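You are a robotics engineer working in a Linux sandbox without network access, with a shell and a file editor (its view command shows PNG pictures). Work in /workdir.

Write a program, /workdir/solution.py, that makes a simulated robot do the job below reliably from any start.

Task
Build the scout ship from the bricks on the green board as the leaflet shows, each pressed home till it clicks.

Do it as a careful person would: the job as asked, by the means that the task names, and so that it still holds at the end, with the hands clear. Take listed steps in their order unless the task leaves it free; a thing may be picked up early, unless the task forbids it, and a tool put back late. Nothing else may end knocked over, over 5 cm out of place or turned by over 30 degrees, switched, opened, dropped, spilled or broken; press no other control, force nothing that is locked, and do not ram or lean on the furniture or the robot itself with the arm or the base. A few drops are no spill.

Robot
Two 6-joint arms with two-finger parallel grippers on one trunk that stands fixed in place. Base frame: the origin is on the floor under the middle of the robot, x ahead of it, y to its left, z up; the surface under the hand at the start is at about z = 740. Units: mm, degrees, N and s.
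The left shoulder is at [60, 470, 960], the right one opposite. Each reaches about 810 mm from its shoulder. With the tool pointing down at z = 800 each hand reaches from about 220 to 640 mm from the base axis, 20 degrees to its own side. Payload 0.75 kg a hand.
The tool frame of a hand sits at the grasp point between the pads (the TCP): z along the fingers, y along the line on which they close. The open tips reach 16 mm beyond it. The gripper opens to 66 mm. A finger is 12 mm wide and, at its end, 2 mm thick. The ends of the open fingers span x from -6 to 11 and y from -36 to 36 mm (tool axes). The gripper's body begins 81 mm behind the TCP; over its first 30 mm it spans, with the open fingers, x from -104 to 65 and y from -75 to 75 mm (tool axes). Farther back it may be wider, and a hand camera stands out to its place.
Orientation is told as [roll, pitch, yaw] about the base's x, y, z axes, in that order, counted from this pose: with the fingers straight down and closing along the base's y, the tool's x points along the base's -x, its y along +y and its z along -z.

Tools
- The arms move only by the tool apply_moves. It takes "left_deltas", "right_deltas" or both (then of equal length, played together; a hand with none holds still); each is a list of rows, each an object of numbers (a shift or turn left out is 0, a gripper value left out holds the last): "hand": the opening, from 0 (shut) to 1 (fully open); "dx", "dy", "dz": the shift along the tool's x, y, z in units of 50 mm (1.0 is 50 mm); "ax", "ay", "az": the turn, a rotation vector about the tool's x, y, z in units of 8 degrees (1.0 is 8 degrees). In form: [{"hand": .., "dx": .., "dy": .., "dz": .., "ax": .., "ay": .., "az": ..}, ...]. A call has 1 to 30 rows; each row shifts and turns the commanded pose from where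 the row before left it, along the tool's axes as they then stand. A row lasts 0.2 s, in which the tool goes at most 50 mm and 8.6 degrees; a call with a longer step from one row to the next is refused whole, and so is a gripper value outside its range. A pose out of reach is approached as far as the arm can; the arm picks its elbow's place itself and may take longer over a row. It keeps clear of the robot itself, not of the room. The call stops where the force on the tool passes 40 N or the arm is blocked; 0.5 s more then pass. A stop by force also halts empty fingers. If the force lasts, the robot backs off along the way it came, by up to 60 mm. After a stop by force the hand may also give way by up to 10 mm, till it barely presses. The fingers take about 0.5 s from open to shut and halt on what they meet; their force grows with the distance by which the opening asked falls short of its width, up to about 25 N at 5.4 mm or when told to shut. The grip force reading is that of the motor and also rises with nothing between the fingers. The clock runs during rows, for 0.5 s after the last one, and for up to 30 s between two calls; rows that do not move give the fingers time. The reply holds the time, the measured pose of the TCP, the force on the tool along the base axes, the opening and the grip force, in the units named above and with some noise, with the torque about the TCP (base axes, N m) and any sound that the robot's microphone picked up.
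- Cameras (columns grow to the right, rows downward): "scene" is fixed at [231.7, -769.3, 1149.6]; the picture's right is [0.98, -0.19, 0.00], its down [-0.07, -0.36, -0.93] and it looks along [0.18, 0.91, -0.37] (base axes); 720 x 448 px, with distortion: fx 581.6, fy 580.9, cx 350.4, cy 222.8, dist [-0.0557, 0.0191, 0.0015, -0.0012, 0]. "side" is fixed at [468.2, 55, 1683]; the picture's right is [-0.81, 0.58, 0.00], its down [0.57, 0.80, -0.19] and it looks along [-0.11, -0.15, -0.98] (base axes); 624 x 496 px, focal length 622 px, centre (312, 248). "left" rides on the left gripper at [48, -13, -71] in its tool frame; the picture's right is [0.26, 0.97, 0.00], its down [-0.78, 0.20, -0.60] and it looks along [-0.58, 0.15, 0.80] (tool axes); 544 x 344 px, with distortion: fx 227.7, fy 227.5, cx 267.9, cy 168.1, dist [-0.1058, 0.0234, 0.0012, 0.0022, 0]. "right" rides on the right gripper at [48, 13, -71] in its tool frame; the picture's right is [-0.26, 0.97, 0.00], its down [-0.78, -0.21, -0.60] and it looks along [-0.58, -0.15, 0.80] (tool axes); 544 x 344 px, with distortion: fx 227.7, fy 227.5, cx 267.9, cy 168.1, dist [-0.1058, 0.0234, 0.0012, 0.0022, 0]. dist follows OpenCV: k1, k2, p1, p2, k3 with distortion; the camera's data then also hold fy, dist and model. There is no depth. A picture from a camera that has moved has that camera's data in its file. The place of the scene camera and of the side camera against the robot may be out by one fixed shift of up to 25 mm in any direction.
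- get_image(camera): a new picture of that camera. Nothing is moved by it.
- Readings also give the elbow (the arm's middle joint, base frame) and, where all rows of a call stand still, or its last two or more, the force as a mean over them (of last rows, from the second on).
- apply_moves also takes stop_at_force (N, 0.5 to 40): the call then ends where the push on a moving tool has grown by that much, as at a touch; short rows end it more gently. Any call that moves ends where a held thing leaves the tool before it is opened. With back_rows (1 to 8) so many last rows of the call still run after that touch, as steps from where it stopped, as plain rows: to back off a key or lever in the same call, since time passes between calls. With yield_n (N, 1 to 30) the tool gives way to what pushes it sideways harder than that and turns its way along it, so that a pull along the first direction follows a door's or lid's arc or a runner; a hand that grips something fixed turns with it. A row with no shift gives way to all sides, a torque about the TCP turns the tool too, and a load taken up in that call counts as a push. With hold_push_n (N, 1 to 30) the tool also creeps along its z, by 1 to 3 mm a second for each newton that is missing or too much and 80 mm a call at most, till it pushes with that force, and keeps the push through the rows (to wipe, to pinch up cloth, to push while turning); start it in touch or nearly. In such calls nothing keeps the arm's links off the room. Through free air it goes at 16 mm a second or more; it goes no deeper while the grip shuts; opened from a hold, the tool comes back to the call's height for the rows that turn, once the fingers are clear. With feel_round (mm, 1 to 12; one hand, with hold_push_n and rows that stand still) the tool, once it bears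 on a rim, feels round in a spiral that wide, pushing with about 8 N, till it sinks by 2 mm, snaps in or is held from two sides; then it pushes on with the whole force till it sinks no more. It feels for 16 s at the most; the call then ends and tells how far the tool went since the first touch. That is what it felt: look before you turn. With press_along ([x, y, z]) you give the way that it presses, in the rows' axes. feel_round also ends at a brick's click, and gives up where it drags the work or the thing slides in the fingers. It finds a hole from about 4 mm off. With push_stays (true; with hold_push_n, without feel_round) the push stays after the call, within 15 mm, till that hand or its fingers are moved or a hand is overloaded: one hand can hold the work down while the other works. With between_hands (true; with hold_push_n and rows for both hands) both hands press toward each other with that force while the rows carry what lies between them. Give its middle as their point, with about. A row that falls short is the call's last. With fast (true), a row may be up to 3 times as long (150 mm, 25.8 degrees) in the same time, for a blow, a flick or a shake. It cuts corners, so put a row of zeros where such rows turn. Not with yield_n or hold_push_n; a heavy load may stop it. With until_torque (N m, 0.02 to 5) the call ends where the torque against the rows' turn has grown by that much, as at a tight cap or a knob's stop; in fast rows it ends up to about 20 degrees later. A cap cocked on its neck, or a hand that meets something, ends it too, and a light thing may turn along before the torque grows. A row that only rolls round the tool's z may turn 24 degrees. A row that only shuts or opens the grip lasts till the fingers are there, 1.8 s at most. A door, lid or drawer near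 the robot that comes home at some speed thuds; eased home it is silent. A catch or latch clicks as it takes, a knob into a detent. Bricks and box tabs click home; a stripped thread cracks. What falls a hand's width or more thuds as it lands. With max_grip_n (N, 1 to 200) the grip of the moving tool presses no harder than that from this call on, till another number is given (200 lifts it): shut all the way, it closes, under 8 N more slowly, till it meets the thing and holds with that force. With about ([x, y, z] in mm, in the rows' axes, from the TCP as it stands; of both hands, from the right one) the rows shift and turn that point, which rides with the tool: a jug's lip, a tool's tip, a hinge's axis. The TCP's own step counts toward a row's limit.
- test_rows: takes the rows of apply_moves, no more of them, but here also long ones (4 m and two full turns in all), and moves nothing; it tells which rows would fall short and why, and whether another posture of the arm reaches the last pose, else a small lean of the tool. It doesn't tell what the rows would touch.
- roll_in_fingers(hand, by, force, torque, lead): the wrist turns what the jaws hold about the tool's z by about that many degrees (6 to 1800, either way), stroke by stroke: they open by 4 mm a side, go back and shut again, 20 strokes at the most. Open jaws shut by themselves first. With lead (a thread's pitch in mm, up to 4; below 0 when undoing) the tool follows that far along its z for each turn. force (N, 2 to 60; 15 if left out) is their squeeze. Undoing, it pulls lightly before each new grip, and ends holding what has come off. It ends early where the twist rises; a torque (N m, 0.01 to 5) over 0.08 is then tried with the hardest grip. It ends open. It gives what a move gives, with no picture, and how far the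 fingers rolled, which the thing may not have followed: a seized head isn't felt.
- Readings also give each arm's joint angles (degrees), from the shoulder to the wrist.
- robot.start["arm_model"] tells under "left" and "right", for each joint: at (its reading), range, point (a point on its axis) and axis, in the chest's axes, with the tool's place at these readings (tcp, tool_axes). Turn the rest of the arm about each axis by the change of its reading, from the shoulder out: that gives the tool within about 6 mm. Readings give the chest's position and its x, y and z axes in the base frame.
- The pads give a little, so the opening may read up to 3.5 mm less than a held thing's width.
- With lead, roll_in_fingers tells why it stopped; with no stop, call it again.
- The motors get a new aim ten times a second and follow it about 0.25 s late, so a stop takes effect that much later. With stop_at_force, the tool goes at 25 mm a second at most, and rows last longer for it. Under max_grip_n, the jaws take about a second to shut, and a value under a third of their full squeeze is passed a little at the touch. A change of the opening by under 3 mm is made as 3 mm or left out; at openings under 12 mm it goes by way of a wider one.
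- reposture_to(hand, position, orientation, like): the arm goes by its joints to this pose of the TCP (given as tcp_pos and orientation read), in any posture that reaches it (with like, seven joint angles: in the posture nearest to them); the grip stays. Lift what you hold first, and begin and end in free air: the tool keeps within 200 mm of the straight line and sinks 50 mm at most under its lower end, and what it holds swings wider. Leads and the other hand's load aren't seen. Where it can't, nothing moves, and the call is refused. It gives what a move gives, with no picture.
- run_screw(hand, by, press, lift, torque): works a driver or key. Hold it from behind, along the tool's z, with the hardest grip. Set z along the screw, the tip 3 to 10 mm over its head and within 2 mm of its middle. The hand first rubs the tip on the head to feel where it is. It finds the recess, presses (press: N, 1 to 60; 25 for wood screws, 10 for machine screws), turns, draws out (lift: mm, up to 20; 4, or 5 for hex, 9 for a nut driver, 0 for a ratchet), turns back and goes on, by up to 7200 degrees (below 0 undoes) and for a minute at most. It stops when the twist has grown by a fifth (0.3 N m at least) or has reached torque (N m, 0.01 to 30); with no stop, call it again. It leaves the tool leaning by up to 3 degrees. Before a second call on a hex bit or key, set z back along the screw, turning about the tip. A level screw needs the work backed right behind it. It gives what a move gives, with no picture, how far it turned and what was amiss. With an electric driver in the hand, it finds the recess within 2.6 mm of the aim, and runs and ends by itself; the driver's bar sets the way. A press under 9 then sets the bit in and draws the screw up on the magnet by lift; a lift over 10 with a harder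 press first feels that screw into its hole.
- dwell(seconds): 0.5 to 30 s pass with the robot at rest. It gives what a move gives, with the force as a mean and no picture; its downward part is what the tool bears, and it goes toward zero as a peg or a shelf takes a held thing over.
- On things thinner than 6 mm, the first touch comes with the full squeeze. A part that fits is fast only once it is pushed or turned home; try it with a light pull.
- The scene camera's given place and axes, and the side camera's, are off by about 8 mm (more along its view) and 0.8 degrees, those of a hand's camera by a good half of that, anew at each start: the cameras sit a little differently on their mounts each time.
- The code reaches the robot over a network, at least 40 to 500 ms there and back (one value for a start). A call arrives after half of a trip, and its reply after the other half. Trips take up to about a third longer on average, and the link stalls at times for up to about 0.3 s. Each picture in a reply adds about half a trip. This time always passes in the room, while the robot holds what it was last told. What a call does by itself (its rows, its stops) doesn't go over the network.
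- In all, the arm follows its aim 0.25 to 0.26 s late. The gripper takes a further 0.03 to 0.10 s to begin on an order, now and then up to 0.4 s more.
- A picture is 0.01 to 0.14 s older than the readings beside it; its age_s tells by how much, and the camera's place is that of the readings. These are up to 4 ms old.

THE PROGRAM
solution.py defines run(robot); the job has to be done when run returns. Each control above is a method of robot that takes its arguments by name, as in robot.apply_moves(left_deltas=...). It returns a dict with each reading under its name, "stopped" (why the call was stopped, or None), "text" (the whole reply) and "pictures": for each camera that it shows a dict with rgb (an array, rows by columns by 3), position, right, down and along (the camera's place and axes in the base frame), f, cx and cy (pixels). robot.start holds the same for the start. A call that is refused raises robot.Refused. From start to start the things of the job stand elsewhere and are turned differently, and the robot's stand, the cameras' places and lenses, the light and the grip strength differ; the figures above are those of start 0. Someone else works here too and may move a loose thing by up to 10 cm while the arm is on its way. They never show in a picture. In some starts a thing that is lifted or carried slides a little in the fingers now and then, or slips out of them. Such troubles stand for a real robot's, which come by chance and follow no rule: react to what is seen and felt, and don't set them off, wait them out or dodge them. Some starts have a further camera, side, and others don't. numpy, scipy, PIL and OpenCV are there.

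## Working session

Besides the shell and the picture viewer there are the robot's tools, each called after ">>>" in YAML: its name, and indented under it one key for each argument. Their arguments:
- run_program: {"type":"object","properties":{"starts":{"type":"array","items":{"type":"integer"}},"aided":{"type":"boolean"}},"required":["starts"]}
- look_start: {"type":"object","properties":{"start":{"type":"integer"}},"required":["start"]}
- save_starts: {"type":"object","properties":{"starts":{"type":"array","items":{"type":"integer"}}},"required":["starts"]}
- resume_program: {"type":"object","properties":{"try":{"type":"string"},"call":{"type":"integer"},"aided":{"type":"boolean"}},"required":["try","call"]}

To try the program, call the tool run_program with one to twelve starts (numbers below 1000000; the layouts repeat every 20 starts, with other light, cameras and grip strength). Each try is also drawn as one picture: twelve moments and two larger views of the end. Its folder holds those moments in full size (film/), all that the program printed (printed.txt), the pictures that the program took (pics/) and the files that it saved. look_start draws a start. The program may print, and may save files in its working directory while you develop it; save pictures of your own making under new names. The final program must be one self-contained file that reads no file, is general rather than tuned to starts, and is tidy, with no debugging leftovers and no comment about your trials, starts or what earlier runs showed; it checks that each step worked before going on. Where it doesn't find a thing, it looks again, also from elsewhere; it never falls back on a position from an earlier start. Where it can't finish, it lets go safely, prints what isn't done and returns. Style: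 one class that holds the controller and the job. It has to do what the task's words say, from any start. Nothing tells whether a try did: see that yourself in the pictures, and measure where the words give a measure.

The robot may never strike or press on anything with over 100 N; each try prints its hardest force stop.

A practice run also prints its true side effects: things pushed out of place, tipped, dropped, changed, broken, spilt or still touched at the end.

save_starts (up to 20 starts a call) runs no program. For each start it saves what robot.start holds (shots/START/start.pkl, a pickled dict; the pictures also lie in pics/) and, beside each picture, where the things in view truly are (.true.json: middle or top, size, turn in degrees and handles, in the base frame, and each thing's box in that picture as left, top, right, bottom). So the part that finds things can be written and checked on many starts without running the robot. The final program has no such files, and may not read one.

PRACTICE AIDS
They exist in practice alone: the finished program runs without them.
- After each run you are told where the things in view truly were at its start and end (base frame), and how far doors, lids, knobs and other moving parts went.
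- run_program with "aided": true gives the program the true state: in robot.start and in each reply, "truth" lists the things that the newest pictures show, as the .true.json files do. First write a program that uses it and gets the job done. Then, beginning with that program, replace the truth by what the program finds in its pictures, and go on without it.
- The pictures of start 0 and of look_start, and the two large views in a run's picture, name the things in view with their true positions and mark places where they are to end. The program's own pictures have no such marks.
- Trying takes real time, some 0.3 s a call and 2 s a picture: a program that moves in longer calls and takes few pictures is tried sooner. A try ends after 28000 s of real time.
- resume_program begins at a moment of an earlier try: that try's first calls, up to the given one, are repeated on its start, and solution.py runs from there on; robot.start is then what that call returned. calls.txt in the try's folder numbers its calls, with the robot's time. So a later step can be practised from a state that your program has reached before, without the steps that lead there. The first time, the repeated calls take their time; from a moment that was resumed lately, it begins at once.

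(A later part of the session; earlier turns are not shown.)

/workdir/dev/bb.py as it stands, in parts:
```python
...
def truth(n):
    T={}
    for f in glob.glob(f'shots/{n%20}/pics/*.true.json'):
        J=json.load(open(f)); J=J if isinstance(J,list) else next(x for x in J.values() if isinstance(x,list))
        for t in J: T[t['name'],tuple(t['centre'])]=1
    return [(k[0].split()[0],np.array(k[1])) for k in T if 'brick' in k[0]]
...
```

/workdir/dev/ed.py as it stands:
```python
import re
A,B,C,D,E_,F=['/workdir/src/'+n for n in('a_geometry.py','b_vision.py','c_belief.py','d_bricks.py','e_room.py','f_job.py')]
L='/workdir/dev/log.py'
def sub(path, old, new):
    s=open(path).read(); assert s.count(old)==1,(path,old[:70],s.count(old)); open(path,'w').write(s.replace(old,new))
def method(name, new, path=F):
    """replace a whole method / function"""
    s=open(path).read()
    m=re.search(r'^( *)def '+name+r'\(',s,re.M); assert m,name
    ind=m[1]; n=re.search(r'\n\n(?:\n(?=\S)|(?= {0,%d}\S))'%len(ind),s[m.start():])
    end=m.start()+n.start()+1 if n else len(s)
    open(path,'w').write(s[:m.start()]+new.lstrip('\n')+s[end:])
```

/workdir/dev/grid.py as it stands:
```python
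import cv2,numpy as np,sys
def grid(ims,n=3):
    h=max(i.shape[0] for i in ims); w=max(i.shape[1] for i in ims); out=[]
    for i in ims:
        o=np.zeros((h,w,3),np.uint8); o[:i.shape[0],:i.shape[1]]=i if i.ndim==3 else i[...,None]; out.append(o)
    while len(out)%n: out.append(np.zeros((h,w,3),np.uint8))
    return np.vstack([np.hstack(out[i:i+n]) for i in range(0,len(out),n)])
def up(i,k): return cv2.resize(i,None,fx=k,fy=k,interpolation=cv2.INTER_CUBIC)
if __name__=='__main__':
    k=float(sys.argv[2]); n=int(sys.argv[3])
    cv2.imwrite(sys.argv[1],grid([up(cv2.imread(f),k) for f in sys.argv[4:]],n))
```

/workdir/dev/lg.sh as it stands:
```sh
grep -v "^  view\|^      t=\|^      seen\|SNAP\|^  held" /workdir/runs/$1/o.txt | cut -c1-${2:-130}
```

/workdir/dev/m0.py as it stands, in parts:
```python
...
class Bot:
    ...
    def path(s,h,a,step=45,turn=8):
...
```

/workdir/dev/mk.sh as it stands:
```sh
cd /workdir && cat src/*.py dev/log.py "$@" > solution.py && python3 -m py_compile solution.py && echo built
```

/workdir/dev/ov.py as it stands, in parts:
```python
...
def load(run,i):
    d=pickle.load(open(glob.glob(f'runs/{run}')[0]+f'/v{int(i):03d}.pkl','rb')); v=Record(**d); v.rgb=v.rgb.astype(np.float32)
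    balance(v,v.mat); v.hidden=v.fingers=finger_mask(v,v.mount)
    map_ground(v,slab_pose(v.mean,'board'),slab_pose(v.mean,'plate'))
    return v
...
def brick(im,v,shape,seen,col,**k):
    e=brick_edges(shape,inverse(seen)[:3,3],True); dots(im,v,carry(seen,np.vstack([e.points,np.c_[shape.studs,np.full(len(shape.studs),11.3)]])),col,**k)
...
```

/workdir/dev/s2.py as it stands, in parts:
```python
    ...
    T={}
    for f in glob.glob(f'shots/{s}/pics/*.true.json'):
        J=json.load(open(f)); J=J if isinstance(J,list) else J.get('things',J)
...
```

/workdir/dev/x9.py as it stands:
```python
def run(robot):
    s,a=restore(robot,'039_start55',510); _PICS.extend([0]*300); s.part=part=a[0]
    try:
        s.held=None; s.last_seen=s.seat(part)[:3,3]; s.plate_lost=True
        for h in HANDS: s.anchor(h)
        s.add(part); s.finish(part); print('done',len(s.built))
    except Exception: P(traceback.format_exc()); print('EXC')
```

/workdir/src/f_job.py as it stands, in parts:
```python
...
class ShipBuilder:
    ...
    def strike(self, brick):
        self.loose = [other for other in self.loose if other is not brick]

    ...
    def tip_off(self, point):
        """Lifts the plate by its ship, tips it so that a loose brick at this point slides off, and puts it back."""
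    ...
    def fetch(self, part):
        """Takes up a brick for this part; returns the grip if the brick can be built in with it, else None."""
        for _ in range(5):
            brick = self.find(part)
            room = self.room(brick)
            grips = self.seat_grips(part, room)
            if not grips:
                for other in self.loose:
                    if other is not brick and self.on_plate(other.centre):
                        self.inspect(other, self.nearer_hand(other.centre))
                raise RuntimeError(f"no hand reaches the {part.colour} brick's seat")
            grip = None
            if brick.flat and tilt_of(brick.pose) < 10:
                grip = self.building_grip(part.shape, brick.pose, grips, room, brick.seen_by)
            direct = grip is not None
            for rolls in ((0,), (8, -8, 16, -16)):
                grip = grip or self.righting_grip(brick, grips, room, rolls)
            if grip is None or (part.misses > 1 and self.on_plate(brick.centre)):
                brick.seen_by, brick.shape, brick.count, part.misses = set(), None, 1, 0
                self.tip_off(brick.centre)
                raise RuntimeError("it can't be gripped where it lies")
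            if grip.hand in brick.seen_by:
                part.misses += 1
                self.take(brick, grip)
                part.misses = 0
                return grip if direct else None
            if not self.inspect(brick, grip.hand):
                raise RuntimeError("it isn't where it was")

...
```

View /workdir/view/a.png

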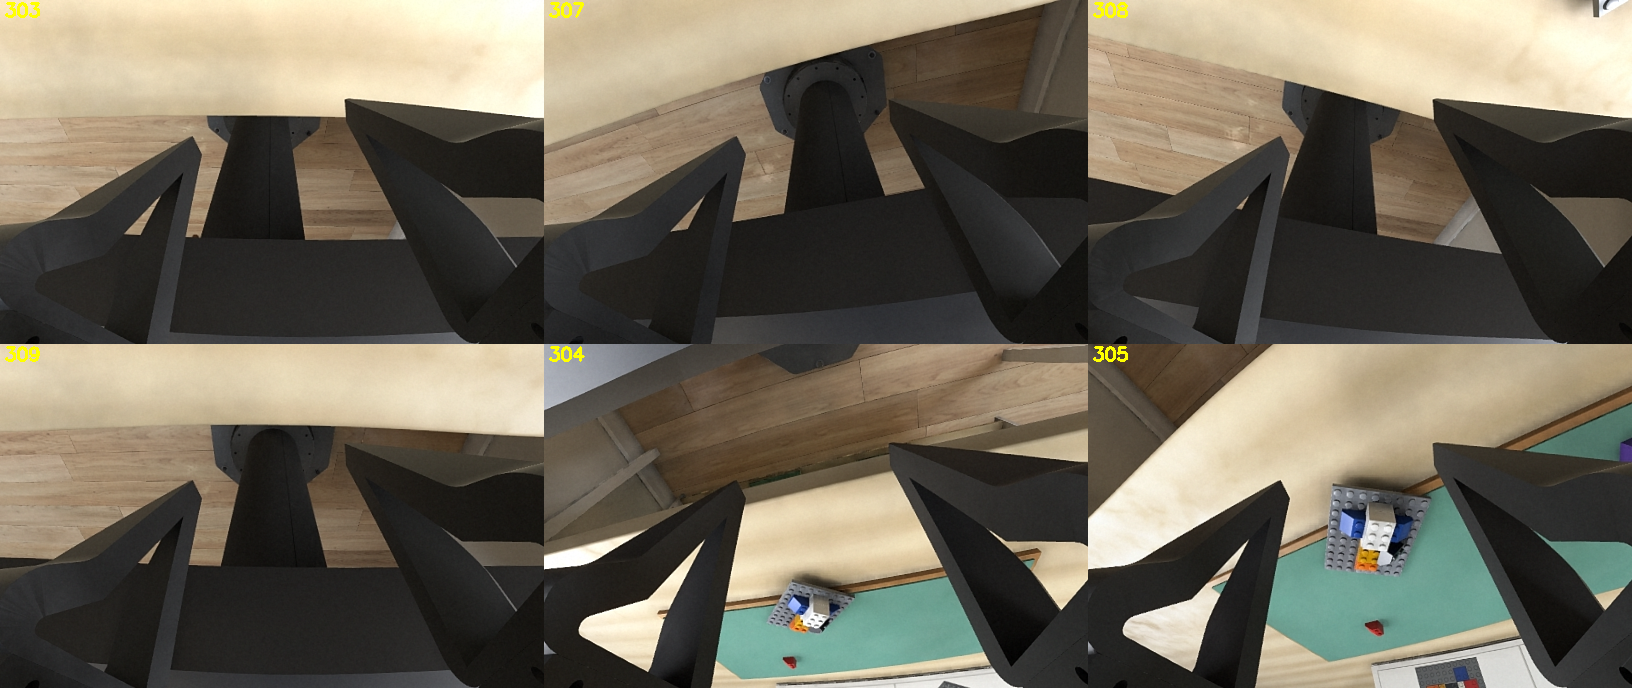

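```bash
cd /workdir && python3 - <<'E'
import sys; sys.path.insert(0,'dev')
from ed import *
sub(F,'''                brick.seen_by, brick.shape, brick.count, part.misses = set(), None, 1, 0
                self.tip_off(brick.centre)
''','''                part.misses = 0
                self.tip_off(brick.centre)
                self.strike(brick)
''')
E
sh dev/mk.sh dev/x9.py; grep -n "def colour_blobs" -A32 src/*.py | cut -d- -f3- | cut -c1-130
```

```text
built
src/d_bricks.py:310:def colour_blobs(view, colour):
    """Points just above the board where a picture shows a crisp, brick-sized patch of this colour."""
    mask, square = ((colour_score(view, colour) > .3) & (view.hidden < .5)).astype(np.uint8), np.ones((3, 3))
    count, labels, stats, middles = cv2.connectedComponentsWithStats(cv2.morphologyEx(mask, cv2.MORPH_OPEN, square))
    centres = []
    for number in range(1, count):
        *_, width, height, area = stats[number]
        line = sight_lines(view, middles[number])
        sight = view.pose[:3, :3] @ line
        distance = (BOARD_TOP + 4 - view.pose[2, 3]) / min(sight[2], -.35)
        size = area * (distance * line[2] / view.focal[0]) ** 2 * line[2]
        least, most = (110, 950) if colour == "white" else (70, 520)
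        if sight[2] < -.35 and least < size < most and max(width, height) ** 2 < 5 * area:
            border = cv2.morphologyEx((labels == number).astype(np.uint8), cv2.MORPH_GRADIENT, square) > view.hidden
            if colour not in COLOURLESS or np.median(view.ridges[:, border].max(0)) > .55:
                centres.append(view.pose[:3, 3] + distance * sight)
    return centres


def in_plain_view(view, point, within):
    """Whether a brick at this point would show whole in a picture, and near enough."""
    points = carry(inverse(view.pose), point + 12 * np.vstack([np.eye(3), -np.eye(3), np.zeros(3)]))
    return (points[:, 2].min() > .6 * np.linalg.norm(points[-1]) and np.linalg.norm(points[-1]) < within
            and sample(view.hidden, project(view, points)[None], 1).max() < .1)


def squared(pose, closing):
    """A brick's pose in the tool frame once the fingers have centred it and lined up this axis of it."""
    axes = Rotation.align_vectors([0, 1, 0], pose[:3, :3] @ closing)[0].as_matrix() @ pose[:3, :3]
    return frame(axes, carry(pose, MIDDLE) * [1, 0, 1] - axes @ MIDDLE)


def unblocked(points, eye, parts):
```

>>> resume_program:
  try: "039_start55"
  call: 590

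```text
start 55: the program ran to its end; ended at 1358 s after 270 calls; force stops 0; side effects: none; picture: runs/045_start55/film.png
truly, at the start (base frame, mm): grey base plate middle [407.0, -71.0, 750.0], turned -38.0 degrees; white two-by-four brick middle [462.0, -176.0, 754.0], turned 31.0 degrees; yellow two-by-two brick middle [411.0, 188.0, 746.0], turned 35.0 degrees; orange two-by-two sloped brick middle [509.0, -59.0, 754.0], turned 88.0 degrees; blue two-by-two sloped brick middle [463.0, 90.0, 754.0], turned -83.0 degrees; blue two-by-two sloped brick middle [519.0, -107.0, 754.0], turned -101.0 degrees; white two-by-three brick middle [474.0, 32.0, 754.0], turned -151.0 degrees; black two-by-two sloped brick middle [422.0, 50.0, 754.0], turned 11.0 degrees; red two-by-two sloped brick middle [512.0, -143.0, 754.0], turned -92.0 degrees; purple two-by-two brick middle [406.0, 91.0, 754.0], turned -86.0 degrees; building board middle [480.0, -60.0, 744.0], turned -90.0 degrees
truly, at the end (base frame, mm): grey base plate middle [386.0, -82.0, 750.0], turned -38.0 degrees; white two-by-four brick middle [373.0, -72.0, 757.0], turned -38.0 degrees; yellow two-by-two brick middle [392.0, -87.0, 757.0], turned -38.0 degrees; orange two-by-two sloped brick middle [405.0, -97.0, 757.0], turned -38.0 degrees; blue two-by-two sloped brick middle [363.0, -84.0, 757.0], turned -128.0 degrees; white two-by-three brick middle [370.0, -69.0, 766.0], turned 142.0 degrees; black two-by-two sloped brick middle [386.0, -82.0, 766.0], turned -38.0 degrees; red two-by-two sloped brick middle [511.0, -142.0, 754.0], turned -93.0 degrees; purple two-by-two brick middle [406.0, 91.0, 754.0], turned -86.0 degrees
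black brick: it can't be gripped where it lies
done 7
```

```bash
cd /workdir && sh dev/lg.sh 045_start55 120 | grep -v "fingers\|grip \|showing" | head -70
```

```text
===== black [0.  0.  9.6] t=904
LOCATE_PLATE t=904
  fit black [187.81 -24.75 752.  ] None
  fit black [376.3  -68.84 776.9 ] None
  fit black [403.33 -69.44 752.68] (14, True, 0, -63)
  fit black [405.16 -67.51 752.72] (10, True, 0, 0)
  fit black [402.6  -68.32 753.39] (6, False, 23, -173)
TIP t=1054 [402.6  -68.32 753.39] ('right', 'white', -37, 60)
    close goal z 765.4
LET_GO t=1107
LOCATE_PLATE t=1110
PRINT black brick: it can't be gripped where it lies
RECOVER t=1120
  fit black [ 459.28 -112.73  756.01] (52, True, 90, 52)
TAKE t=1130 black right cost 43 open 30 tooltilt 24 q [42. 39. 95.  1. 23. -5.] want [ -0.1    0.   -14.84   0.   -65.99
    close goal z 753.04
  lifted True
SET_DOWN t=1148
LET_GO t=1158
  fit black [ 435.11 -164.46  752.93] (45, True, 0, 141)
TAKE t=1168 black right cost 0 open 30 tooltilt 0 q [  40.   41.   86.   -2.   54. -102.] want [ -5.35   0.   -20.6    0
    close goal z 752.77
  lifted True
HOVER t=1187
LAND t=1198
  landed [2.66 1.05 1.7 ] inhand [ 1.45 -0.78] [-1.4, 0.4, 5.1]
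  slid t=1205 [0 0] [-0.23  0.31  1.13] [0.9, -1.6, 6.1]
  pushed t=1217 3.2 [-0.44 -1.27 -1.88  0.1   0.23 -0.42] clicks 6
LET_GO t=1217
PRESS t=1220
  pushed t=1236 0.17 [-1.29  1.2   1.72] clicks 6
  pushed t=1253 0.38 [-2.08  5.26  1.88] clicks 6
  pushed t=1271 0.79 [-1.54 -1.05  1.39] clicks 6
  pushed t=1287 0.18 [-2.11  1.29  1.82] clicks 6
  pushed t=1304 0.29 [-2.38  3.75  1.88] clicks 6
    close goal z 767.1
  lifted True
HOVER t=1321
LAND t=1328
  landed [1.57 0.56 1.7 ] inhand [-2.13 -1.02] [-1.2, -3.1, 9.0]
  slid t=1346 [0.7 0.6] [-1.71  1.33  1.29] [-2.7, 1.7, 10.4]
    t=1349 ['heard: click']
  pushed t=1350 1.59 [-1.7   1.03 -0.31  0.25 -0.03 -0.06] clicks 7
LET_GO t=1350
PRINT done 7
```

```bash
cd /workdir && sh dev/mk.sh && rm -rf bak/src_046 && cp -r src bak/src_046
```

```text
built
```

>>> run_program:
  starts: [63,66,67,68,70,74,76,77,75,60,73,79]

```text
start 63: the program ran to its end; ended at 986 s after 648 calls; force stops 3, the hardest at 43 N; side effects: none; picture: runs/046_start63/film.png
truly, at the start (base frame, mm): grey base plate middle [431.0, -10.0, 750.0], turned -89.0 degrees; white two-by-four brick middle [458.0, -117.0, 754.0], turned -91.0 degrees; yellow two-by-two brick middle [476.0, 173.0, 754.0], turned -170.0 degrees; orange two-by-two sloped brick middle [509.0, -9.0, 754.0], turned 88.0 degrees; blue two-by-two sloped brick middle [577.0, 124.0, 754.0], turned 55.0 degrees; blue two-by-two sloped brick middle [515.0, -42.0, 754.0], turned -132.0 degrees; white two-by-three brick middle [368.0, -68.0, 751.0], turned 3.0 degrees; black two-by-two sloped brick middle [394.0, 85.0, 754.0], turned -128.0 degrees; red two-by-two sloped brick middle [457.0, 66.0, 754.0], turned -37.0 degrees; building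 board middle [480.0, -10.0, 744.0], turned -90.0 degrees; purple two-by-two brick middle [406.0, 140.0, 754.0], turned -86.0 degrees
truly, at the end (base frame, mm): grey base plate middle [433.0, -20.0, 750.0], turned -90.0 degrees; white two-by-four brick middle [433.0, -36.0, 757.0], turned 90.0 degrees; yellow two-by-two brick middle [433.0, -12.0, 757.0], turned -90.0 degrees; orange two-by-two sloped brick middle [433.0, 4.0, 757.0], turned 90.0 degrees; blue two-by-two sloped brick middle [449.0, -36.0, 757.0], turned 0.0 degrees; blue two-by-two sloped brick middle [417.0, -36.0, 757.0], turned 180.0 degrees; white two-by-three brick middle [433.0, -40.0, 766.0], turned -90.0 degrees; black two-by-two sloped brick middle [433.0, -20.0, 766.0], turned 90.0 degrees; red two-by-two sloped brick middle [433.0, -44.0, 776.0], turned 90.0 degrees; purple two-by-two brick middle [405.0, 140.0, 754.0], turned -86.0 degrees
The scout ship is built.

start 66: the program ran to its end; ended at 804 s after 641 calls; force stops 0; side effects: none; picture: runs/046_start66/film.png
truly, at the start (base frame, mm): grey base plate middle [381.0, -60.0, 750.0], turned -89.0 degrees; white two-by-four brick middle [344.0, -130.0, 754.0], turned 118.0 degrees; yellow two-by-two brick middle [338.0, 172.0, 746.0], turned -28.0 degrees; orange two-by-two sloped brick middle [389.0, 13.0, 754.0], turned 39.0 degrees; blue two-by-two sloped brick middle [423.0, 149.0, 749.0], turned 115.0 degrees; blue two-by-two sloped brick middle [479.0, -93.0, 754.0], turned 77.0 degrees; white two-by-three brick middle [319.0, -83.0, 752.0], turned -150.0 degrees; black two-by-two sloped brick middle [414.0, 48.0, 754.0], turned -38.0 degrees; red two-by-two sloped brick middle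 [472.0, -132.0, 754.0], turned 28.0 degrees; purple two-by-two brick middle [356.0, 90.0, 754.0], turned -86.0 degrees; building board middle [430.0, -60.0, 744.0], turned -90.0 degrees; scout ship leaflet middle [698.0, -124.0, 873.0], turned -96.0 degrees
truly, at the end (base frame, mm): grey base plate middle [362.0, -54.0, 750.0], turned -89.0 degrees; white two-by-four brick middle [362.0, -70.0, 757.0], turned 91.0 degrees; yellow two-by-two brick middle [362.0, -46.0, 757.0], turned 91.0 degrees; orange two-by-two sloped brick middle [362.0, -30.0, 757.0], turned 91.0 degrees; blue two-by-two sloped brick middle [378.0, -70.0, 757.0], turned 1.0 degrees; blue two-by-two sloped brick middle [346.0, -70.0, 757.0], turned -179.0 degrees; white two-by-three brick middle [362.0, -74.0, 766.0], turned -89.0 degrees; black two-by-two sloped brick middle [362.0, -54.0, 766.0], turned 91.0 degrees; red two-by-two sloped brick middle [363.0, -78.0, 776.0], turned 91.0 degrees; purple two-by-two brick middle [356.0, 90.0, 754.0], turned -86.0 degrees; building board middle [430.0, -60.0, 744.0], turned -90.0 degrees
blue brick: the fingers didn't close squarely on the blue brick
blue brick: the blue brick doesn't get over its seat
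The scout ship is built.

start 67: the program ran to its end; ended at 755 s after 561 calls; force stops 3, the hardest at 43 N; side effects: none; picture: runs/046_start67/film.png
truly, at the start (base frame, mm): grey base plate middle [331.0, -110.0, 750.0], turned -89.0 degrees; white two-by-four brick middle [384.0, -221.0, 754.0], turned 171.0 degrees; yellow two-by-two brick middle [366.0, 133.0, 746.0], turned 92.0 degrees; orange two-by-two sloped brick middle [397.0, -123.0, 754.0], turned -13.0 degrees; blue two-by-two sloped brick middle [428.0, 165.0, 746.0], turned -166.0 degrees; blue two-by-two sloped brick middle [372.0, -38.0, 754.0], turned -158.0 degrees; white two-by-three brick middle [269.0, -3.0, 752.0], turned 66.0 degrees; black two-by-two sloped brick middle [267.0, -65.0, 751.0], turned -127.0 degrees; red two-by-two sloped brick middle [440.0, -173.0, 754.0], turned 22.0 degrees; building board middle [380.0, -110.0, 744.0], turned -90.0 degrees; scout ship leaflet middle [636.0, -217.0, 873.0], turned -82.0 degrees; purple two-by-two brick middle [306.0, 40.0, 754.0], turned -86.0 degrees
truly, at the end (base frame, mm): grey base plate middle [329.0, -114.0, 750.0], turned -88.0 degrees; white two-by-four brick middle [329.0, -130.0, 757.0], turned 92.0 degrees; yellow two-by-two brick middle [329.0, -106.0, 757.0], turned -88.0 degrees; orange two-by-two sloped brick middle [328.0, -90.0, 757.0], turned 92.0 degrees; blue two-by-two sloped brick middle [345.0, -130.0, 757.0], turned 2.0 degrees; blue two-by-two sloped brick middle [313.0, -131.0, 757.0], turned -178.0 degrees; white two-by-three brick middle [330.0, -134.0, 766.0], turned 92.0 degrees; black two-by-two sloped brick middle [329.0, -114.0, 766.0], turned 92.0 degrees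; red two-by-two sloped brick middle [330.0, -138.0, 776.0], turned 92.0 degrees; building board middle [380.0, -110.0, 744.0], turned -90.0 degrees; scout ship leaflet middle [636.0, -217.0, 873.0], turned -82.0 degrees; purple two-by-two brick middle [306.0, 41.0, 754.0], turned -86.0 degrees
The scout ship is built.

start 68: the program ran to its end; ended at 771 s after 597 calls; force stops 0; side effects: none; picture: runs/046_start68/film.png
truly, at the start (base frame, mm): grey base plate middle [331.0, -110.0, 750.0], turned -89.0 degrees; white two-by-four brick middle [393.0, -227.0, 754.0], turned -95.0 degrees; yellow two-by-two brick middle [406.0, 96.0, 750.0], turned 138.0 degrees; orange two-by-two sloped brick middle [441.0, -50.0, 754.0], turned 55.0 degrees; blue two-by-two sloped brick middle [302.0, 161.0, 746.0], turned 72.0 degrees; blue two-by-two sloped brick middle [383.0, -46.0, 754.0], turned -32.0 degrees; white two-by-three brick middle [411.0, -6.0, 754.0], turned -84.0 degrees; black two-by-two sloped brick middle [258.0, -59.0, 748.0], turned 97.0 degrees; red two-by-two sloped brick middle [413.0, -188.0, 754.0], turned 179.0 degrees; purple two-by-two brick middle [306.0, 41.0, 754.0], turned -86.0 degrees; building board middle [380.0, -110.0, 744.0], turned -90.0 degrees; scout ship leaflet middle [638.0, -114.0, 873.0], turned -87.0 degrees
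truly, at the end (base frame, mm): grey base plate middle [335.0, -106.0, 750.0], turned -88.0 degrees; white two-by-four brick middle [334.0, -90.0, 757.0], turned 92.0 degrees; yellow two-by-two brick middle [335.0, -114.0, 757.0], turned -178.0 degrees; orange two-by-two sloped brick middle [335.0, -130.0, 757.0], turned -88.0 degrees; blue two-by-two sloped brick middle [318.0, -91.0, 757.0], turned -178.0 degrees; blue two-by-two sloped brick middle [350.0, -90.0, 757.0], turned 2.0 degrees; white two-by-three brick middle [334.0, -86.0, 766.0], turned -88.0 degrees; black two-by-two sloped brick middle [335.0, -106.0, 766.0], turned -88.0 degrees; red two-by-two sloped brick middle [334.0, -82.0, 776.0], turned -88.0 degrees; building board middle [381.0, -108.0, 744.0], turned -90.0 degrees; purple two-by-two brick middle [307.0, 42.0, 754.0], turned -86.0 degrees
The scout ship is built.

start 70: the program ran to its end; ended at 909 s after 644 calls; force stops 1, the hardest at 41 N; side effects: none; picture: runs/046_start70/film.png
truly, at the start (base frame, mm): grey base plate middle [378.0, -1.0, 750.0], turned 142.0 degrees; white two-by-four brick middle [457.0, -156.0, 754.0], turned 41.0 degrees; yellow two-by-two brick middle [313.0, 130.0, 748.0], turned 7.0 degrees; orange two-by-two sloped brick middle [399.0, -118.0, 754.0], turned -39.0 degrees; blue two-by-two sloped brick middle [426.0, 176.0, 746.0], turned 66.0 degrees; blue two-by-two sloped brick middle [428.0, -74.0, 754.0], turned -114.0 degrees; white two-by-three brick middle [355.0, -166.0, 754.0], turned -88.0 degrees; black two-by-two sloped brick middle [336.0, -80.0, 754.0], turned 138.0 degrees; red two-by-two sloped brick middle [377.0, -77.0, 754.0], turned -146.0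 degrees; purple two-by-two brick middle [356.0, 90.0, 754.0], turned -86.0 degrees; building board middle [430.0, -60.0, 744.0], turned -90.0 degrees; scout ship leaflet middle [664.0, -113.0, 873.0], turned -88.0 degrees
truly, at the end (base frame, mm): grey base plate middle [369.0, 5.0, 750.0], turned 143.0 degrees; white two-by-four brick middle [356.0, 15.0, 757.0], turned -37.0 degrees; yellow two-by-two brick middle [375.0, 0.0, 757.0], turned -127.0 degrees; orange two-by-two sloped brick middle [388.0, -9.0, 757.0], turned -37.0 degrees; blue two-by-two sloped brick middle [347.0, 2.0, 757.0], turned -127.0 degrees; blue two-by-two sloped brick middle [366.0, 27.0, 757.0], turned 53.0 degrees; white two-by-three brick middle [353.0, 17.0, 766.0], turned 143.0 degrees; black two-by-two sloped brick middle [369.0, 5.0, 766.0], turned -37.0 degrees; red two-by-two sloped brick middle [350.0, 20.0, 776.0], turned -37.0 degrees; purple two-by-two brick middle [356.0, 91.0, 754.0], turned -86.0 degrees; building board middle [430.0, -60.0, 744.0], turned -90.0 degrees
black brick: it has come off its seat
The scout ship is built.

start 74: the program ran to its end; ended at 686 s after 520 calls; force stops 0; side effects: none; picture: runs/046_start74/film.png
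truly, at the start (base frame, mm): grey base plate middle [298.0, -170.0, 750.0], turned -134.0 degrees; white two-by-four brick middle [241.0, -265.0, 754.0], turned -136.0 degrees; yellow two-by-two brick middle [399.0, 3.0, 754.0], turned -55.0 degrees; orange two-by-two sloped brick middle [360.0, -190.0, 754.0], turned 86.0 degrees; blue two-by-two sloped brick middle [325.0, -11.0, 743.0], turned -158.0 degrees; blue two-by-two sloped brick middle [418.0, -197.0, 754.0], turned -51.0 degrees; white two-by-three brick middle [306.0, -69.0, 750.0], turned -3.0 degrees; black two-by-two sloped brick middle [427.0, -152.0, 754.0], turned 50.0 degrees; red two-by-two sloped brick middle [346.0, -235.0, 754.0], turned -133.0 degrees; scout ship leaflet middle [487.0, -395.0, 873.0], turned -137.0 degrees; building board middle [332.0, -205.0, 744.0], turned -135.0 degrees; purple two-by-two brick middle [386.0, -46.0, 754.0], turned -131.0 degrees
truly, at the end (base frame, mm): grey base plate middle [293.0, -174.0, 750.0], turned -133.0 degrees; white two-by-four brick middle [282.0, -186.0, 757.0], turned 47.0 degrees; yellow two-by-two brick middle [299.0, -168.0, 757.0], turned -43.0 degrees; orange two-by-two sloped brick middle [310.0, -157.0, 757.0], turned 47.0 degrees; blue two-by-two sloped brick middle [294.0, -197.0, 757.0], turned -43.0 degrees; blue two-by-two sloped brick middle [271.0, -175.0, 757.0], turned 137.0 degrees; white two-by-three brick middle [280.0, -189.0, 766.0], turned 47.0 degrees; black two-by-two sloped brick middle [293.0, -174.0, 766.0], turned 47.0 degrees; red two-by-two sloped brick middle [277.0, -192.0, 776.0], turned 47.0 degrees; scout ship leaflet middle [487.0, -395.0, 873.0], turned -137.0 degrees; building board middle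 [332.0, -205.0, 744.0], turned -135.0 degrees; purple two-by-two brick middle [386.0, -46.0, 754.0], turned -131.0 degrees
The scout ship is built.

start 76: the program ran to its end; ended at 866 s after 593 calls; force stops 1, the hardest at 40 N; side effects: none; picture: runs/046_start76/film.png
truly, at the start (base frame, mm): grey base plate middle [331.0, 90.0, 750.0], turned -89.0 degrees; white two-by-four brick middle [394.0, -17.0, 754.0], turned -44.0 degrees; yellow two-by-two brick middle [427.0, 342.0, 746.0], turned 150.0 degrees; orange two-by-two sloped brick middle [388.0, 93.0, 754.0], turned 7.0 degrees; blue two-by-two sloped brick middle [324.0, 283.0, 754.0], turned -159.0 degrees; blue two-by-two sloped brick middle [434.0, 73.0, 754.0], turned 35.0 degrees; white two-by-three brick middle [257.0, -31.0, 748.0], turned -79.0 degrees; black two-by-two sloped brick middle [309.0, 182.0, 754.0], turned 174.0 degrees; red two-by-two sloped brick middle [376.0, 27.0, 754.0], turned -4.0 degrees; purple two-by-two brick middle [306.0, 240.0, 754.0], turned -86.0 degrees; building board middle [380.0, 90.0, 744.0], turned -90.0 degrees; scout ship leaflet middle [652.0, 141.0, 873.0], turned -80.0 degrees
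truly, at the end (base frame, mm): grey base plate middle [332.0, 89.0, 750.0], turned -90.0 degrees; white two-by-four brick middle [332.0, 73.0, 757.0], turned -90.0 degrees; yellow two-by-two brick middle [332.0, 97.0, 757.0], turned 0.0 degrees; orange two-by-two sloped brick middle [332.0, 113.0, 757.0], turned 90.0 degrees; blue two-by-two sloped brick middle [348.0, 73.0, 757.0], turned 0.0 degrees; blue two-by-two sloped brick middle [316.0, 73.0, 757.0], turned -180.0 degrees; white two-by-three brick middle [332.0, 69.0, 766.0], turned 90.0 degrees; black two-by-two sloped brick middle [332.0, 89.0, 766.0], turned 90.0 degrees; red two-by-two sloped brick middle [332.0, 65.0, 776.0], turned 90.0 degrees; purple two-by-two brick middle [307.0, 238.0, 754.0], turned -86.0 degrees; building board middle [381.0, 88.0, 744.0], turned -90.0 degrees
The scout ship is built.

start 77: the program ran to its end; ended at 836 s after 469 calls; force stops 0; side effects: none; picture: runs/046_start77/film.png
truly, at the start (base frame, mm): grey base plate middle [381.0, -10.0, 750.0], turned -89.0 degrees; white two-by-four brick middle [317.0, -95.0, 751.0], turned 57.0 degrees; yellow two-by-two brick middle [438.0, 227.0, 746.0], turned -130.0 degrees; orange two-by-two sloped brick middle [426.0, -81.0, 754.0], turned 67.0 degrees; blue two-by-two sloped brick middle [334.0, 195.0, 750.0], turned 99.0 degrees; blue two-by-two sloped brick middle [485.0, 76.0, 754.0], turned 19.0 degrees; white two-by-three brick middle [417.0, 81.0, 754.0], turned -104.0 degrees; black two-by-two sloped brick middle [304.0, 54.0, 748.0], turned -23.0 degrees; red two-by-two sloped brick middle [459.0, 33.0, 754.0], turned -78.0 degrees; building board middle [430.0, -10.0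, 744.0], turned -90.0 degrees; purple two-by-two brick middle [356.0, 141.0, 754.0], turned -86.0 degrees; scout ship leaflet middle [680.0, -113.0, 873.0], turned -96.0 degrees
truly, at the end (base frame, mm): grey base plate middle [380.0, -11.0, 750.0], turned -89.0 degrees; white two-by-four brick middle [380.0, -27.0, 757.0], turned 91.0 degrees; yellow two-by-two brick middle [380.0, -3.0, 757.0], turned 91.0 degrees; orange two-by-two sloped brick middle [379.0, 13.0, 757.0], turned 91.0 degrees; blue two-by-two sloped brick middle [396.0, -26.0, 757.0], turned 1.0 degrees; blue two-by-two sloped brick middle [364.0, -27.0, 757.0], turned -179.0 degrees; white two-by-three brick middle [380.0, -31.0, 766.0], turned -89.0 degrees; black two-by-two sloped brick middle [380.0, -11.0, 767.0], turned 91.0 degrees; red two-by-two sloped brick middle [380.0, -35.0, 776.0], turned 91.0 degrees; purple two-by-two brick middle [356.0, 141.0, 754.0], turned -86.0 degrees
The scout ship is built.

start 75: the program ran to its end; ended at 777 s after 587 calls; force stops 2, the hardest at 45 N; side effects: none; picture: runs/046_start75/film.png
truly, at the start (base frame, mm): grey base plate middle [407.0, -71.0, 750.0], turned -38.0 degrees; white two-by-four brick middle [462.0, -176.0, 754.0], turned 31.0 degrees; yellow two-by-two brick middle [412.0, 188.0, 746.0], turned 35.0 degrees; orange two-by-two sloped brick middle [509.0, -59.0, 754.0], turned 88.0 degrees; blue two-by-two sloped brick middle [463.0, 90.0, 754.0], turned -83.0 degrees; blue two-by-two sloped brick middle [519.0, -107.0, 754.0], turned -101.0 degrees; white two-by-three brick middle [474.0, 32.0, 754.0], turned -151.0 degrees; black two-by-two sloped brick middle [422.0, 50.0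, 754.0], turned 11.0 degrees; red two-by-two sloped brick middle [512.0, -143.0, 754.0], turned -92.0 degrees; purple two-by-two brick middle [406.0, 90.0, 754.0], turned -86.0 degrees; building board middle [480.0, -60.0, 744.0], turned -90.0 degrees
truly, at the end (base frame, mm): grey base plate middle [411.0, -57.0, 750.0], turned -38.0 degrees; white two-by-four brick middle [398.0, -47.0, 757.0], turned -38.0 degrees; yellow two-by-two brick middle [417.0, -62.0, 757.0], turned -38.0 degrees; orange two-by-two sloped brick middle [430.0, -72.0, 757.0], turned -38.0 degrees; blue two-by-two sloped brick middle [388.0, -60.0, 757.0], turned -128.0 degrees; blue two-by-two sloped brick middle [408.0, -34.0, 757.0], turned 52.0 degrees; white two-by-three brick middle [395.0, -45.0, 766.0], turned 142.0 degrees; black two-by-two sloped brick middle [411.0, -57.0, 766.0], turned -38.0 degrees; red two-by-two sloped brick middle [392.0, -42.0, 776.0], turned -38.0 degrees; purple two-by-two brick middle [406.0, 91.0, 754.0], turned -86.0 degrees
orange brick: the orange brick can't be built in as it sits in the fingers
The scout ship is built.

start 60: the program ran to its end; ended at 567 s after 400 calls; force stops 0; side effects: none; picture: runs/046_start60/film.png
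truly, at the start (base frame, mm): grey base plate middle [361.0, -111.0, 750.0], turned 82.0 degrees; white two-by-four brick middle [393.0, -221.0, 754.0], turned 28.0 degrees; yellow two-by-two brick middle [310.0, 10.0, 748.0], turned 104.0 degrees; orange two-by-two sloped brick middle [352.0, -30.0, 754.0], turned -169.0 degrees; blue two-by-two sloped brick middle [415.0, 157.0, 746.0], turned 103.0 degrees; blue two-by-two sloped brick middle [389.0, -29.0, 754.0], turned 103.0 degrees; white two-by-three brick middle [400.0, 8.0, 754.0], turned -159.0 degrees; black two-by-two sloped brick middle [445.0, -225.0, 754.0], turned 122.0 degrees; red two-by-two sloped brick middle [467.0, -61.0, 754.0], turned 83.0 degrees; building board middle [430.0, -110.0, 744.0], turned -90.0 degrees; purple two-by-two brick middle [356.0, 41.0, 754.0], turned -86.0 degrees; scout ship leaflet middle [708.0, -94.0, 873.0], turned -92.0 degrees
truly, at the end (base frame, mm): grey base plate middle [358.0, -116.0, 750.0], turned 83.0 degrees; white two-by-four brick middle [356.0, -132.0, 757.0], turned 83.0 degrees; yellow two-by-two brick middle [359.0, -108.0, 757.0], turned 173.0 degrees; orange two-by-two sloped brick middle [361.0, -92.0, 757.0], turned 83.0 degrees; blue two-by-two sloped brick middle [372.0, -134.0, 757.0], turned -7.0 degrees; blue two-by-two sloped brick middle [341.0, -130.0, 757.0], turned 173.0 degrees; white two-by-three brick middle [356.0, -136.0, 766.0], turned 83.0 degrees; black two-by-two sloped brick middle [358.0, -116.0, 766.0], turned 83.0 degrees; red two-by-two sloped brick middle [355.0, -140.0, 776.0], turned 83.0 degrees; building board middle [430.0, -110.0, 744.0], turned -90.0 degrees; purple two-by-two brick middle [356.0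, 40.0, 754.0], turned -86.0 degrees
The scout ship is built.

start 73: the program ran to its end; ended at 735 s after 548 calls; force stops 2, the hardest at 40 N; side effects: none; picture: runs/046_start73/film.png
truly, at the start (base frame, mm): grey base plate middle [381.0, -10.0, 750.0], turned -89.0 degrees; white two-by-four brick middle [316.0, 70.0, 751.0], turned -130.0 degrees; yellow two-by-two brick middle [392.0, 134.0, 754.0], turned -168.0 degrees; orange two-by-two sloped brick middle [448.0, -94.0, 754.0], turned 32.0 degrees; blue two-by-two sloped brick middle [434.0, 261.0, 746.0], turned 55.0 degrees; blue two-by-two sloped brick middle [363.0, 54.0, 754.0], turned 65.0 degrees; white two-by-three brick middle [311.0, -105.0, 746.0], turned -87.0 degrees; black two-by-two sloped brick middle [459.0, 95.0, 754.0], turned 95.0 degrees; red two-by-two sloped brick middle [406.0, 66.0, 754.0], turned -88.0 degrees; purple two-by-two brick middle [356.0, 141.0, 754.0], turned -86.0 degrees; building board middle [430.0, -10.0, 744.0], turned -90.0 degrees; scout ship leaflet middle [710.0, 34.0, 873.0], turned -99.0 degrees
truly, at the end (base frame, mm): grey base plate middle [384.0, -19.0, 750.0], turned -91.0 degrees; white two-by-four brick middle [384.0, -35.0, 757.0], turned 89.0 degrees; yellow two-by-two brick middle [384.0, -11.0, 757.0], turned -91.0 degrees; orange two-by-two sloped brick middle [384.0, 5.0, 757.0], turned 89.0 degrees; blue two-by-two sloped brick middle [400.0, -35.0, 757.0], turned -1.0 degrees; blue two-by-two sloped brick middle [368.0, -35.0, 757.0], turned 179.0 degrees; white two-by-three brick middle [384.0, -39.0, 766.0], turned 89.0 degrees; black two-by-two sloped brick middle [384.0, -19.0, 766.0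], turned 89.0 degrees; red two-by-two sloped brick middle [383.0, -43.0, 776.0], turned 89.0 degrees; purple two-by-two brick middle [356.0, 140.0, 754.0], turned -86.0 degrees
The scout ship is built.

start 79: the program ran to its end; ended at 1108 s after 679 calls; force stops 6, the hardest at 50 N; side effects: none; picture: runs/046_start79/film.png
truly, at the start (base frame, mm): grey base plate middle [381.0, -10.0, 750.0], turned -89.0 degrees; white two-by-four brick middle [345.0, -106.0, 754.0], turned 160.0 degrees; yellow two-by-two brick middle [369.0, 200.0, 746.0], turned -105.0 degrees; orange two-by-two sloped brick middle [461.0, 59.0, 754.0], turned 55.0 degrees; blue two-by-two sloped brick middle [395.0, 241.0, 746.0], turned -51.0 degrees; blue two-by-two sloped brick middle [418.0, 62.0, 754.0], turned -114.0 degrees; white two-by-three brick middle [311.0, 7.0, 749.0], turned -129.0 degrees; black two-by-two sloped brick middle [439.0, -124.0, 754.0], turned -89.0 degrees; red two-by-two sloped brick middle [466.0, -23.0, 754.0], turned -178.0 degrees; building board middle [430.0, -10.0, 744.0], turned -90.0 degrees; purple two-by-two brick middle [356.0, 140.0, 754.0], turned -86.0 degrees; scout ship leaflet middle [702.0, -69.0, 873.0], turned -98.0 degrees
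truly, at the end (base frame, mm): grey base plate middle [380.0, -12.0, 750.0], turned -90.0 degrees; white two-by-four brick middle [380.0, -28.0, 757.0], turned -90.0 degrees; yellow two-by-two brick middle [380.0, -4.0, 757.0], turned -90.0 degrees; orange two-by-two sloped brick middle [380.0, 12.0, 757.0], turned 90.0 degrees; blue two-by-two sloped brick middle [396.0, -28.0, 757.0], turned 0.0 degrees; blue two-by-two sloped brick middle [364.0, -29.0, 757.0], turned -180.0 degrees; white two-by-three brick middle [380.0, -32.0, 766.0], turned 90.0 degrees; black two-by-two sloped brick middle [380.0, -12.0, 766.0], turned 90.0 degrees; red two-by-two sloped brick middle [380.0, -36.0, 776.0], turned 90.0 degrees; purple two-by-two brick middle [356.0, 141.0, 754.0], turned -86.0 degrees
white brick: the fingers didn't close squarely on the white brick
orange brick: the fingers didn't close squarely on the orange brick
The scout ship is built.
```

```bash
cd /workdir && cat src/*.py > bak/solution_046.py && python3 dev/pr.py '046_*' | cut -c1-210; grep -h "stop" runs/046_*/o.txt | cut -c1-120 | head -20; grep -c SET_DOWN runs/046_*/o.txt | tr '\n' ' '
```

```text
## 046_start60

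## 046_start63
whi p0 t99 s(0.3,-0.1,1.7)>3.28 P1.8>1.6 P1.9>1.7 lifted True
whi p0 t180 s(0.9,0.5,1.7)>2.08 P2.4>2.1 lifted True
whi p0 t248 s(-0.5,-0.7,1.5)>4.1 P1.1>0.6 CLICK
## 046_start66
whi p0 t92 s(-0.1,-0.4,1.7)>3.38 P0.5>-0.4 CLICK
blu p0 t307 s(-0.9,-0.2,1.7)>3.92 P1.7>1.2 P1.5>1.3 P1.6>0.9 P1.4>1.0 P-0.3>-0.7 lifted True
blu p0 t421 s(-0.3,-0.6,1.2)>3.04 P-0.2>-0.3 CLICK
blu p0 t530 !the blue brick doesn't get over its seat lifted True
## 046_start67
whi p0 t111 s(0.1,0.2,1.3)>3.41 P0.9>0.1 CLICK
blu p0 t305 s(-0.5,-1.6,1.5)>2.88 P0.2>0.0 CLICK
whi p0 t485 s(1.0,-1.4,1.7)>3.39 P1.9>1.7 P1.7>1.6 P0.6>0.2 P0.2>-0.1 CLICK
## 046_start68
whi p0 t92 s(-0.5,0.2,1.6)>2.31 P0.4>-0.3 CLICK
blu p0 t389 s(-1.6,0.6,1.8)>2.48 P0.9>0.9 P0.9>0.7 P0.7>0.3 P-0.7>-0.9 P1.1>0.9 lifted False P-0.1>-0.3 CLICK
bla p0 t655 s(-0.4,1.5,1.8)>1.27 s(-0.0,1.4,0.6)>0.02 s(0.0,1.5,0.7)>0.18 P1.0>-0.1 CLICK
## 046_start70
whi p0 t86 s(0.1,-0.3,1.7)>3.37 P-0.2>-0.3 CLICK
bla p0 t526 s(-0.5,-0.2,2.4)>2.26 P1.1>0.9 P1.1>-0.5 P1.3>1.3 P1.4>1.3 P1.4>1.2 lifted True
bla p0 t674 s(0.2,0.2,-1.0)>1.62 s(0.4,0.2,-2.6)>0.27 s(0.4,-0.2,-2.7)>-0.1 !it has come off its seat
red p0 t858 s(-0.3,0.0,1.9)>0.49 s(0.2,1.4,1.3)>1.32 CLICK
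## 046_start73
whi p8 t142 s(-0.1,-0.1,1.4)>3.42 P1.0>0.8 CLICK
yel p0 t220 s(-0.6,0.1,1.8)>0.17 s(-1.7,-0.2,1.4)>1.49 CLICK
## 046_start74
whi p0 t137 s(1.1,0.0,1.2)>3.92 P1.1>-0.1 CLICK
yel p0 t241 s(-1.0,0.1,1.7)>3.22 P-0.4>-0.4 CLICK
blu p0 t451 s(-0.1,0.7,1.8)>3.3 P-0.4>-0.6 CLICK
whi p0 t547 s(-0.4,0.2,1.7)>3.79 P0.0>-0.2 CLICK
## 046_start75
whi p0 t100 s(0.1,-0.2,1.6)>3.51 P1.6>1.4 P1.4>0.2 P0.1>0.1 CLICK
ora p8 t305 !the orange brick can't be built in as it
bla p0 t680 s(-0.3,-0.3,1.6)>3.2 P1.1>0.0 CLICK
## 046_start76
whi p8 t111 s(0.1,-1.0,1.2)>inf P1.2>0.6 CLICK
blu p0 t331 s(-0.4,0.9,1.6)>0.5 s(-0.6,1.6,1.5)>-0.18 s(-0.3,1.3,1.7)>0.01 P2.0>2.0 P0.7>0.7 P1.9>1.9 P2.0>2.0 P-0.0>-0.1 lifted True
whi p0 t679 s(-0.4,0.0,1.3)>1.73 s(0.8,0.0,-1.1)>1.29 CLICK
red p0 t810 s(-0.2,-0.2,1.8)>-0.04 s(-0.2,-0.1,0.9)>0.99 CLICK
## 046_start77
whi p0 t165 s(0.1,-0.2,1.0)>3.2 P0.9>-0.3 CLICK
whi p8 t537 s(-0.4,-0.1,1.2)>4.16 P1.0>-0.0 CLICK
## 046_start79
whi p0 t109 s(1.7,-0.2,1.3)>inf P1.4>1.4 P1.1>1.1 P1.4>1.4 P1.6>1.5 P1.4>1.4 lifted True
whi p0 t287 s(0.4,0.9,1.4)>3.47 !the fingers didn't close squarely on the
whi p0 t429 s(-0.6,-0.7,1.8)>3.87 P0.3>0.1 CLICK
blu p0 t720 s(-1.1,-1.5,1.9)>1.6 s(0.0,-1.0,0.1)>0.01 s(-0.0,-1.1,-0.1)>-0.0 P0.8>0.0 CLICK
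    t=142 ['stopped in row 3 (right hand): the force on the tool passed its limit at 43 N (the readings are from after t
    t=163 ['stopped in row 3 (right hand): the force on the tool passed its limit at 41 N (the readings are from after t
    t=230 ['stopped in row 3 (right hand): the force on the tool passed its limit at 40 N (the readings are from after t
    t=532 ['stopped in row 3 (right hand): the force on the tool passed its limit at 41 N (the readings are from after t
    t=553 ['stopped in row 3 (right hand): the force on the tool passed its limit at 40 N (the readings are from after t
    t=572 ['stopped in row 3 (right hand): the force on the tool passed its limit at 43 N (the readings are from after t
    t=637 ['stopped in row 3 (right hand): the force on the tool passed its limit at 41 N (the readings are from after t
    t=172 ['stopped in row 1 (right hand): the force on the tool passed its limit at 40 N (the readings are from after t
    t=194 ['heard: click', 'stopped in row 3 (right hand): the force on the tool passed its limit at 40 N (the readings 
    t=144 ['stopped in row 3 (right hand): the force on the tool passed its limit at 43 N (the readings are from after t
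    t=163 ['stopped in row 3 (right hand): the force on the tool passed its limit at 45 N (the readings are from after t
    t=152 ['stopped in row 3 (left hand): the force on the tool passed its limit at 40 N (the readings are from after th
    t=158 ['stopped in row 3 (right hand): the force on the tool passed its limit at 43 N (the readings are from after t
    t=179 ['stopped in row 3 (right hand): the force on the tool passed its limit at 41 N (the readings are from after t
    t=200 ['stopped in row 3 (right hand): the force on the tool passed its limit at 50 N (the readings are from after t
    t=224 ['stopped in row 3 (right hand): the force on the tool passed its limit at 42 N (the readings are from after t
    t=243 ['stopped in row 3 (right hand): the force on the tool passed its limit at 45 N (the readings are from after t
    t=265 ['stopped in row 3 (right hand): the force on the tool passed its limit at 41 N (the readings are from after t
runs/046_start60/o.txt:2 runs/046_start63/o.txt:5 runs/046_start66/o.txt:4 runs/046_start67/o.txt:4 runs/046_start68/o.txt:3 runs/046_start70/o.txt:2 runs/046_start73/o.txt:5 runs/046_start74/o.txt:4 runs/046_start75/o.txt:5 runs/046_start76/o.txt:1 runs/046_start77/o.txt:4 runs/046_start79/o.txt:3 
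```

```bash
cd /workdir && ls shots | tr '\n' ' '; ls shots/0 shots/0/pics; python3 - <<'E'
import json,glob,cv2,sys,numpy as np
sys.path.insert(0,'dev')
from grid import *
ims=[]
for s in range(20):
    best=None
    for f in glob.glob(f'shots/{s}/pics/*.true.json'):
        d=json.load(open(f)); d=d if isinstance(d,list) else d.get('things',d)
        for t in d:
            if 'leaflet' in t['name']:
                b=t.get('box') or t.get('box_px'); im=cv2.imread(f.replace('.true.json','.png'))
                l,tp,r,bt=[int(v) for v in b]; c=im[max(tp,0):bt,max(l,0):r]
                if 'scene' in f: best=c
    if best is None: best=cv2.imread(glob.glob(f'shots/{s}/pics/*scene.png')[0])
    c=cv2.resize(best,(330,300),interpolation=cv2.INTER_CUBIC); cv2.putText(c,str(s),(4,16),0,.6,(0,0,255),2); ims.append(c)
cv2.imwrite('view/a.png',grid(ims,5))
E
```

```text
0 1 10 11 12 13 14 15 16 17 18 19 2 3 4 5 6 7 8 9 shots/0:
pics
start.pkl

shots/0/pics:
000_left.json
000_left.png
000_left.true.json
000_right.json
000_right.png
000_right.true.json
000_scene.json
000_scene.png
000_scene.true.json
000_side.json
000_side.png
000_side.true.json
```

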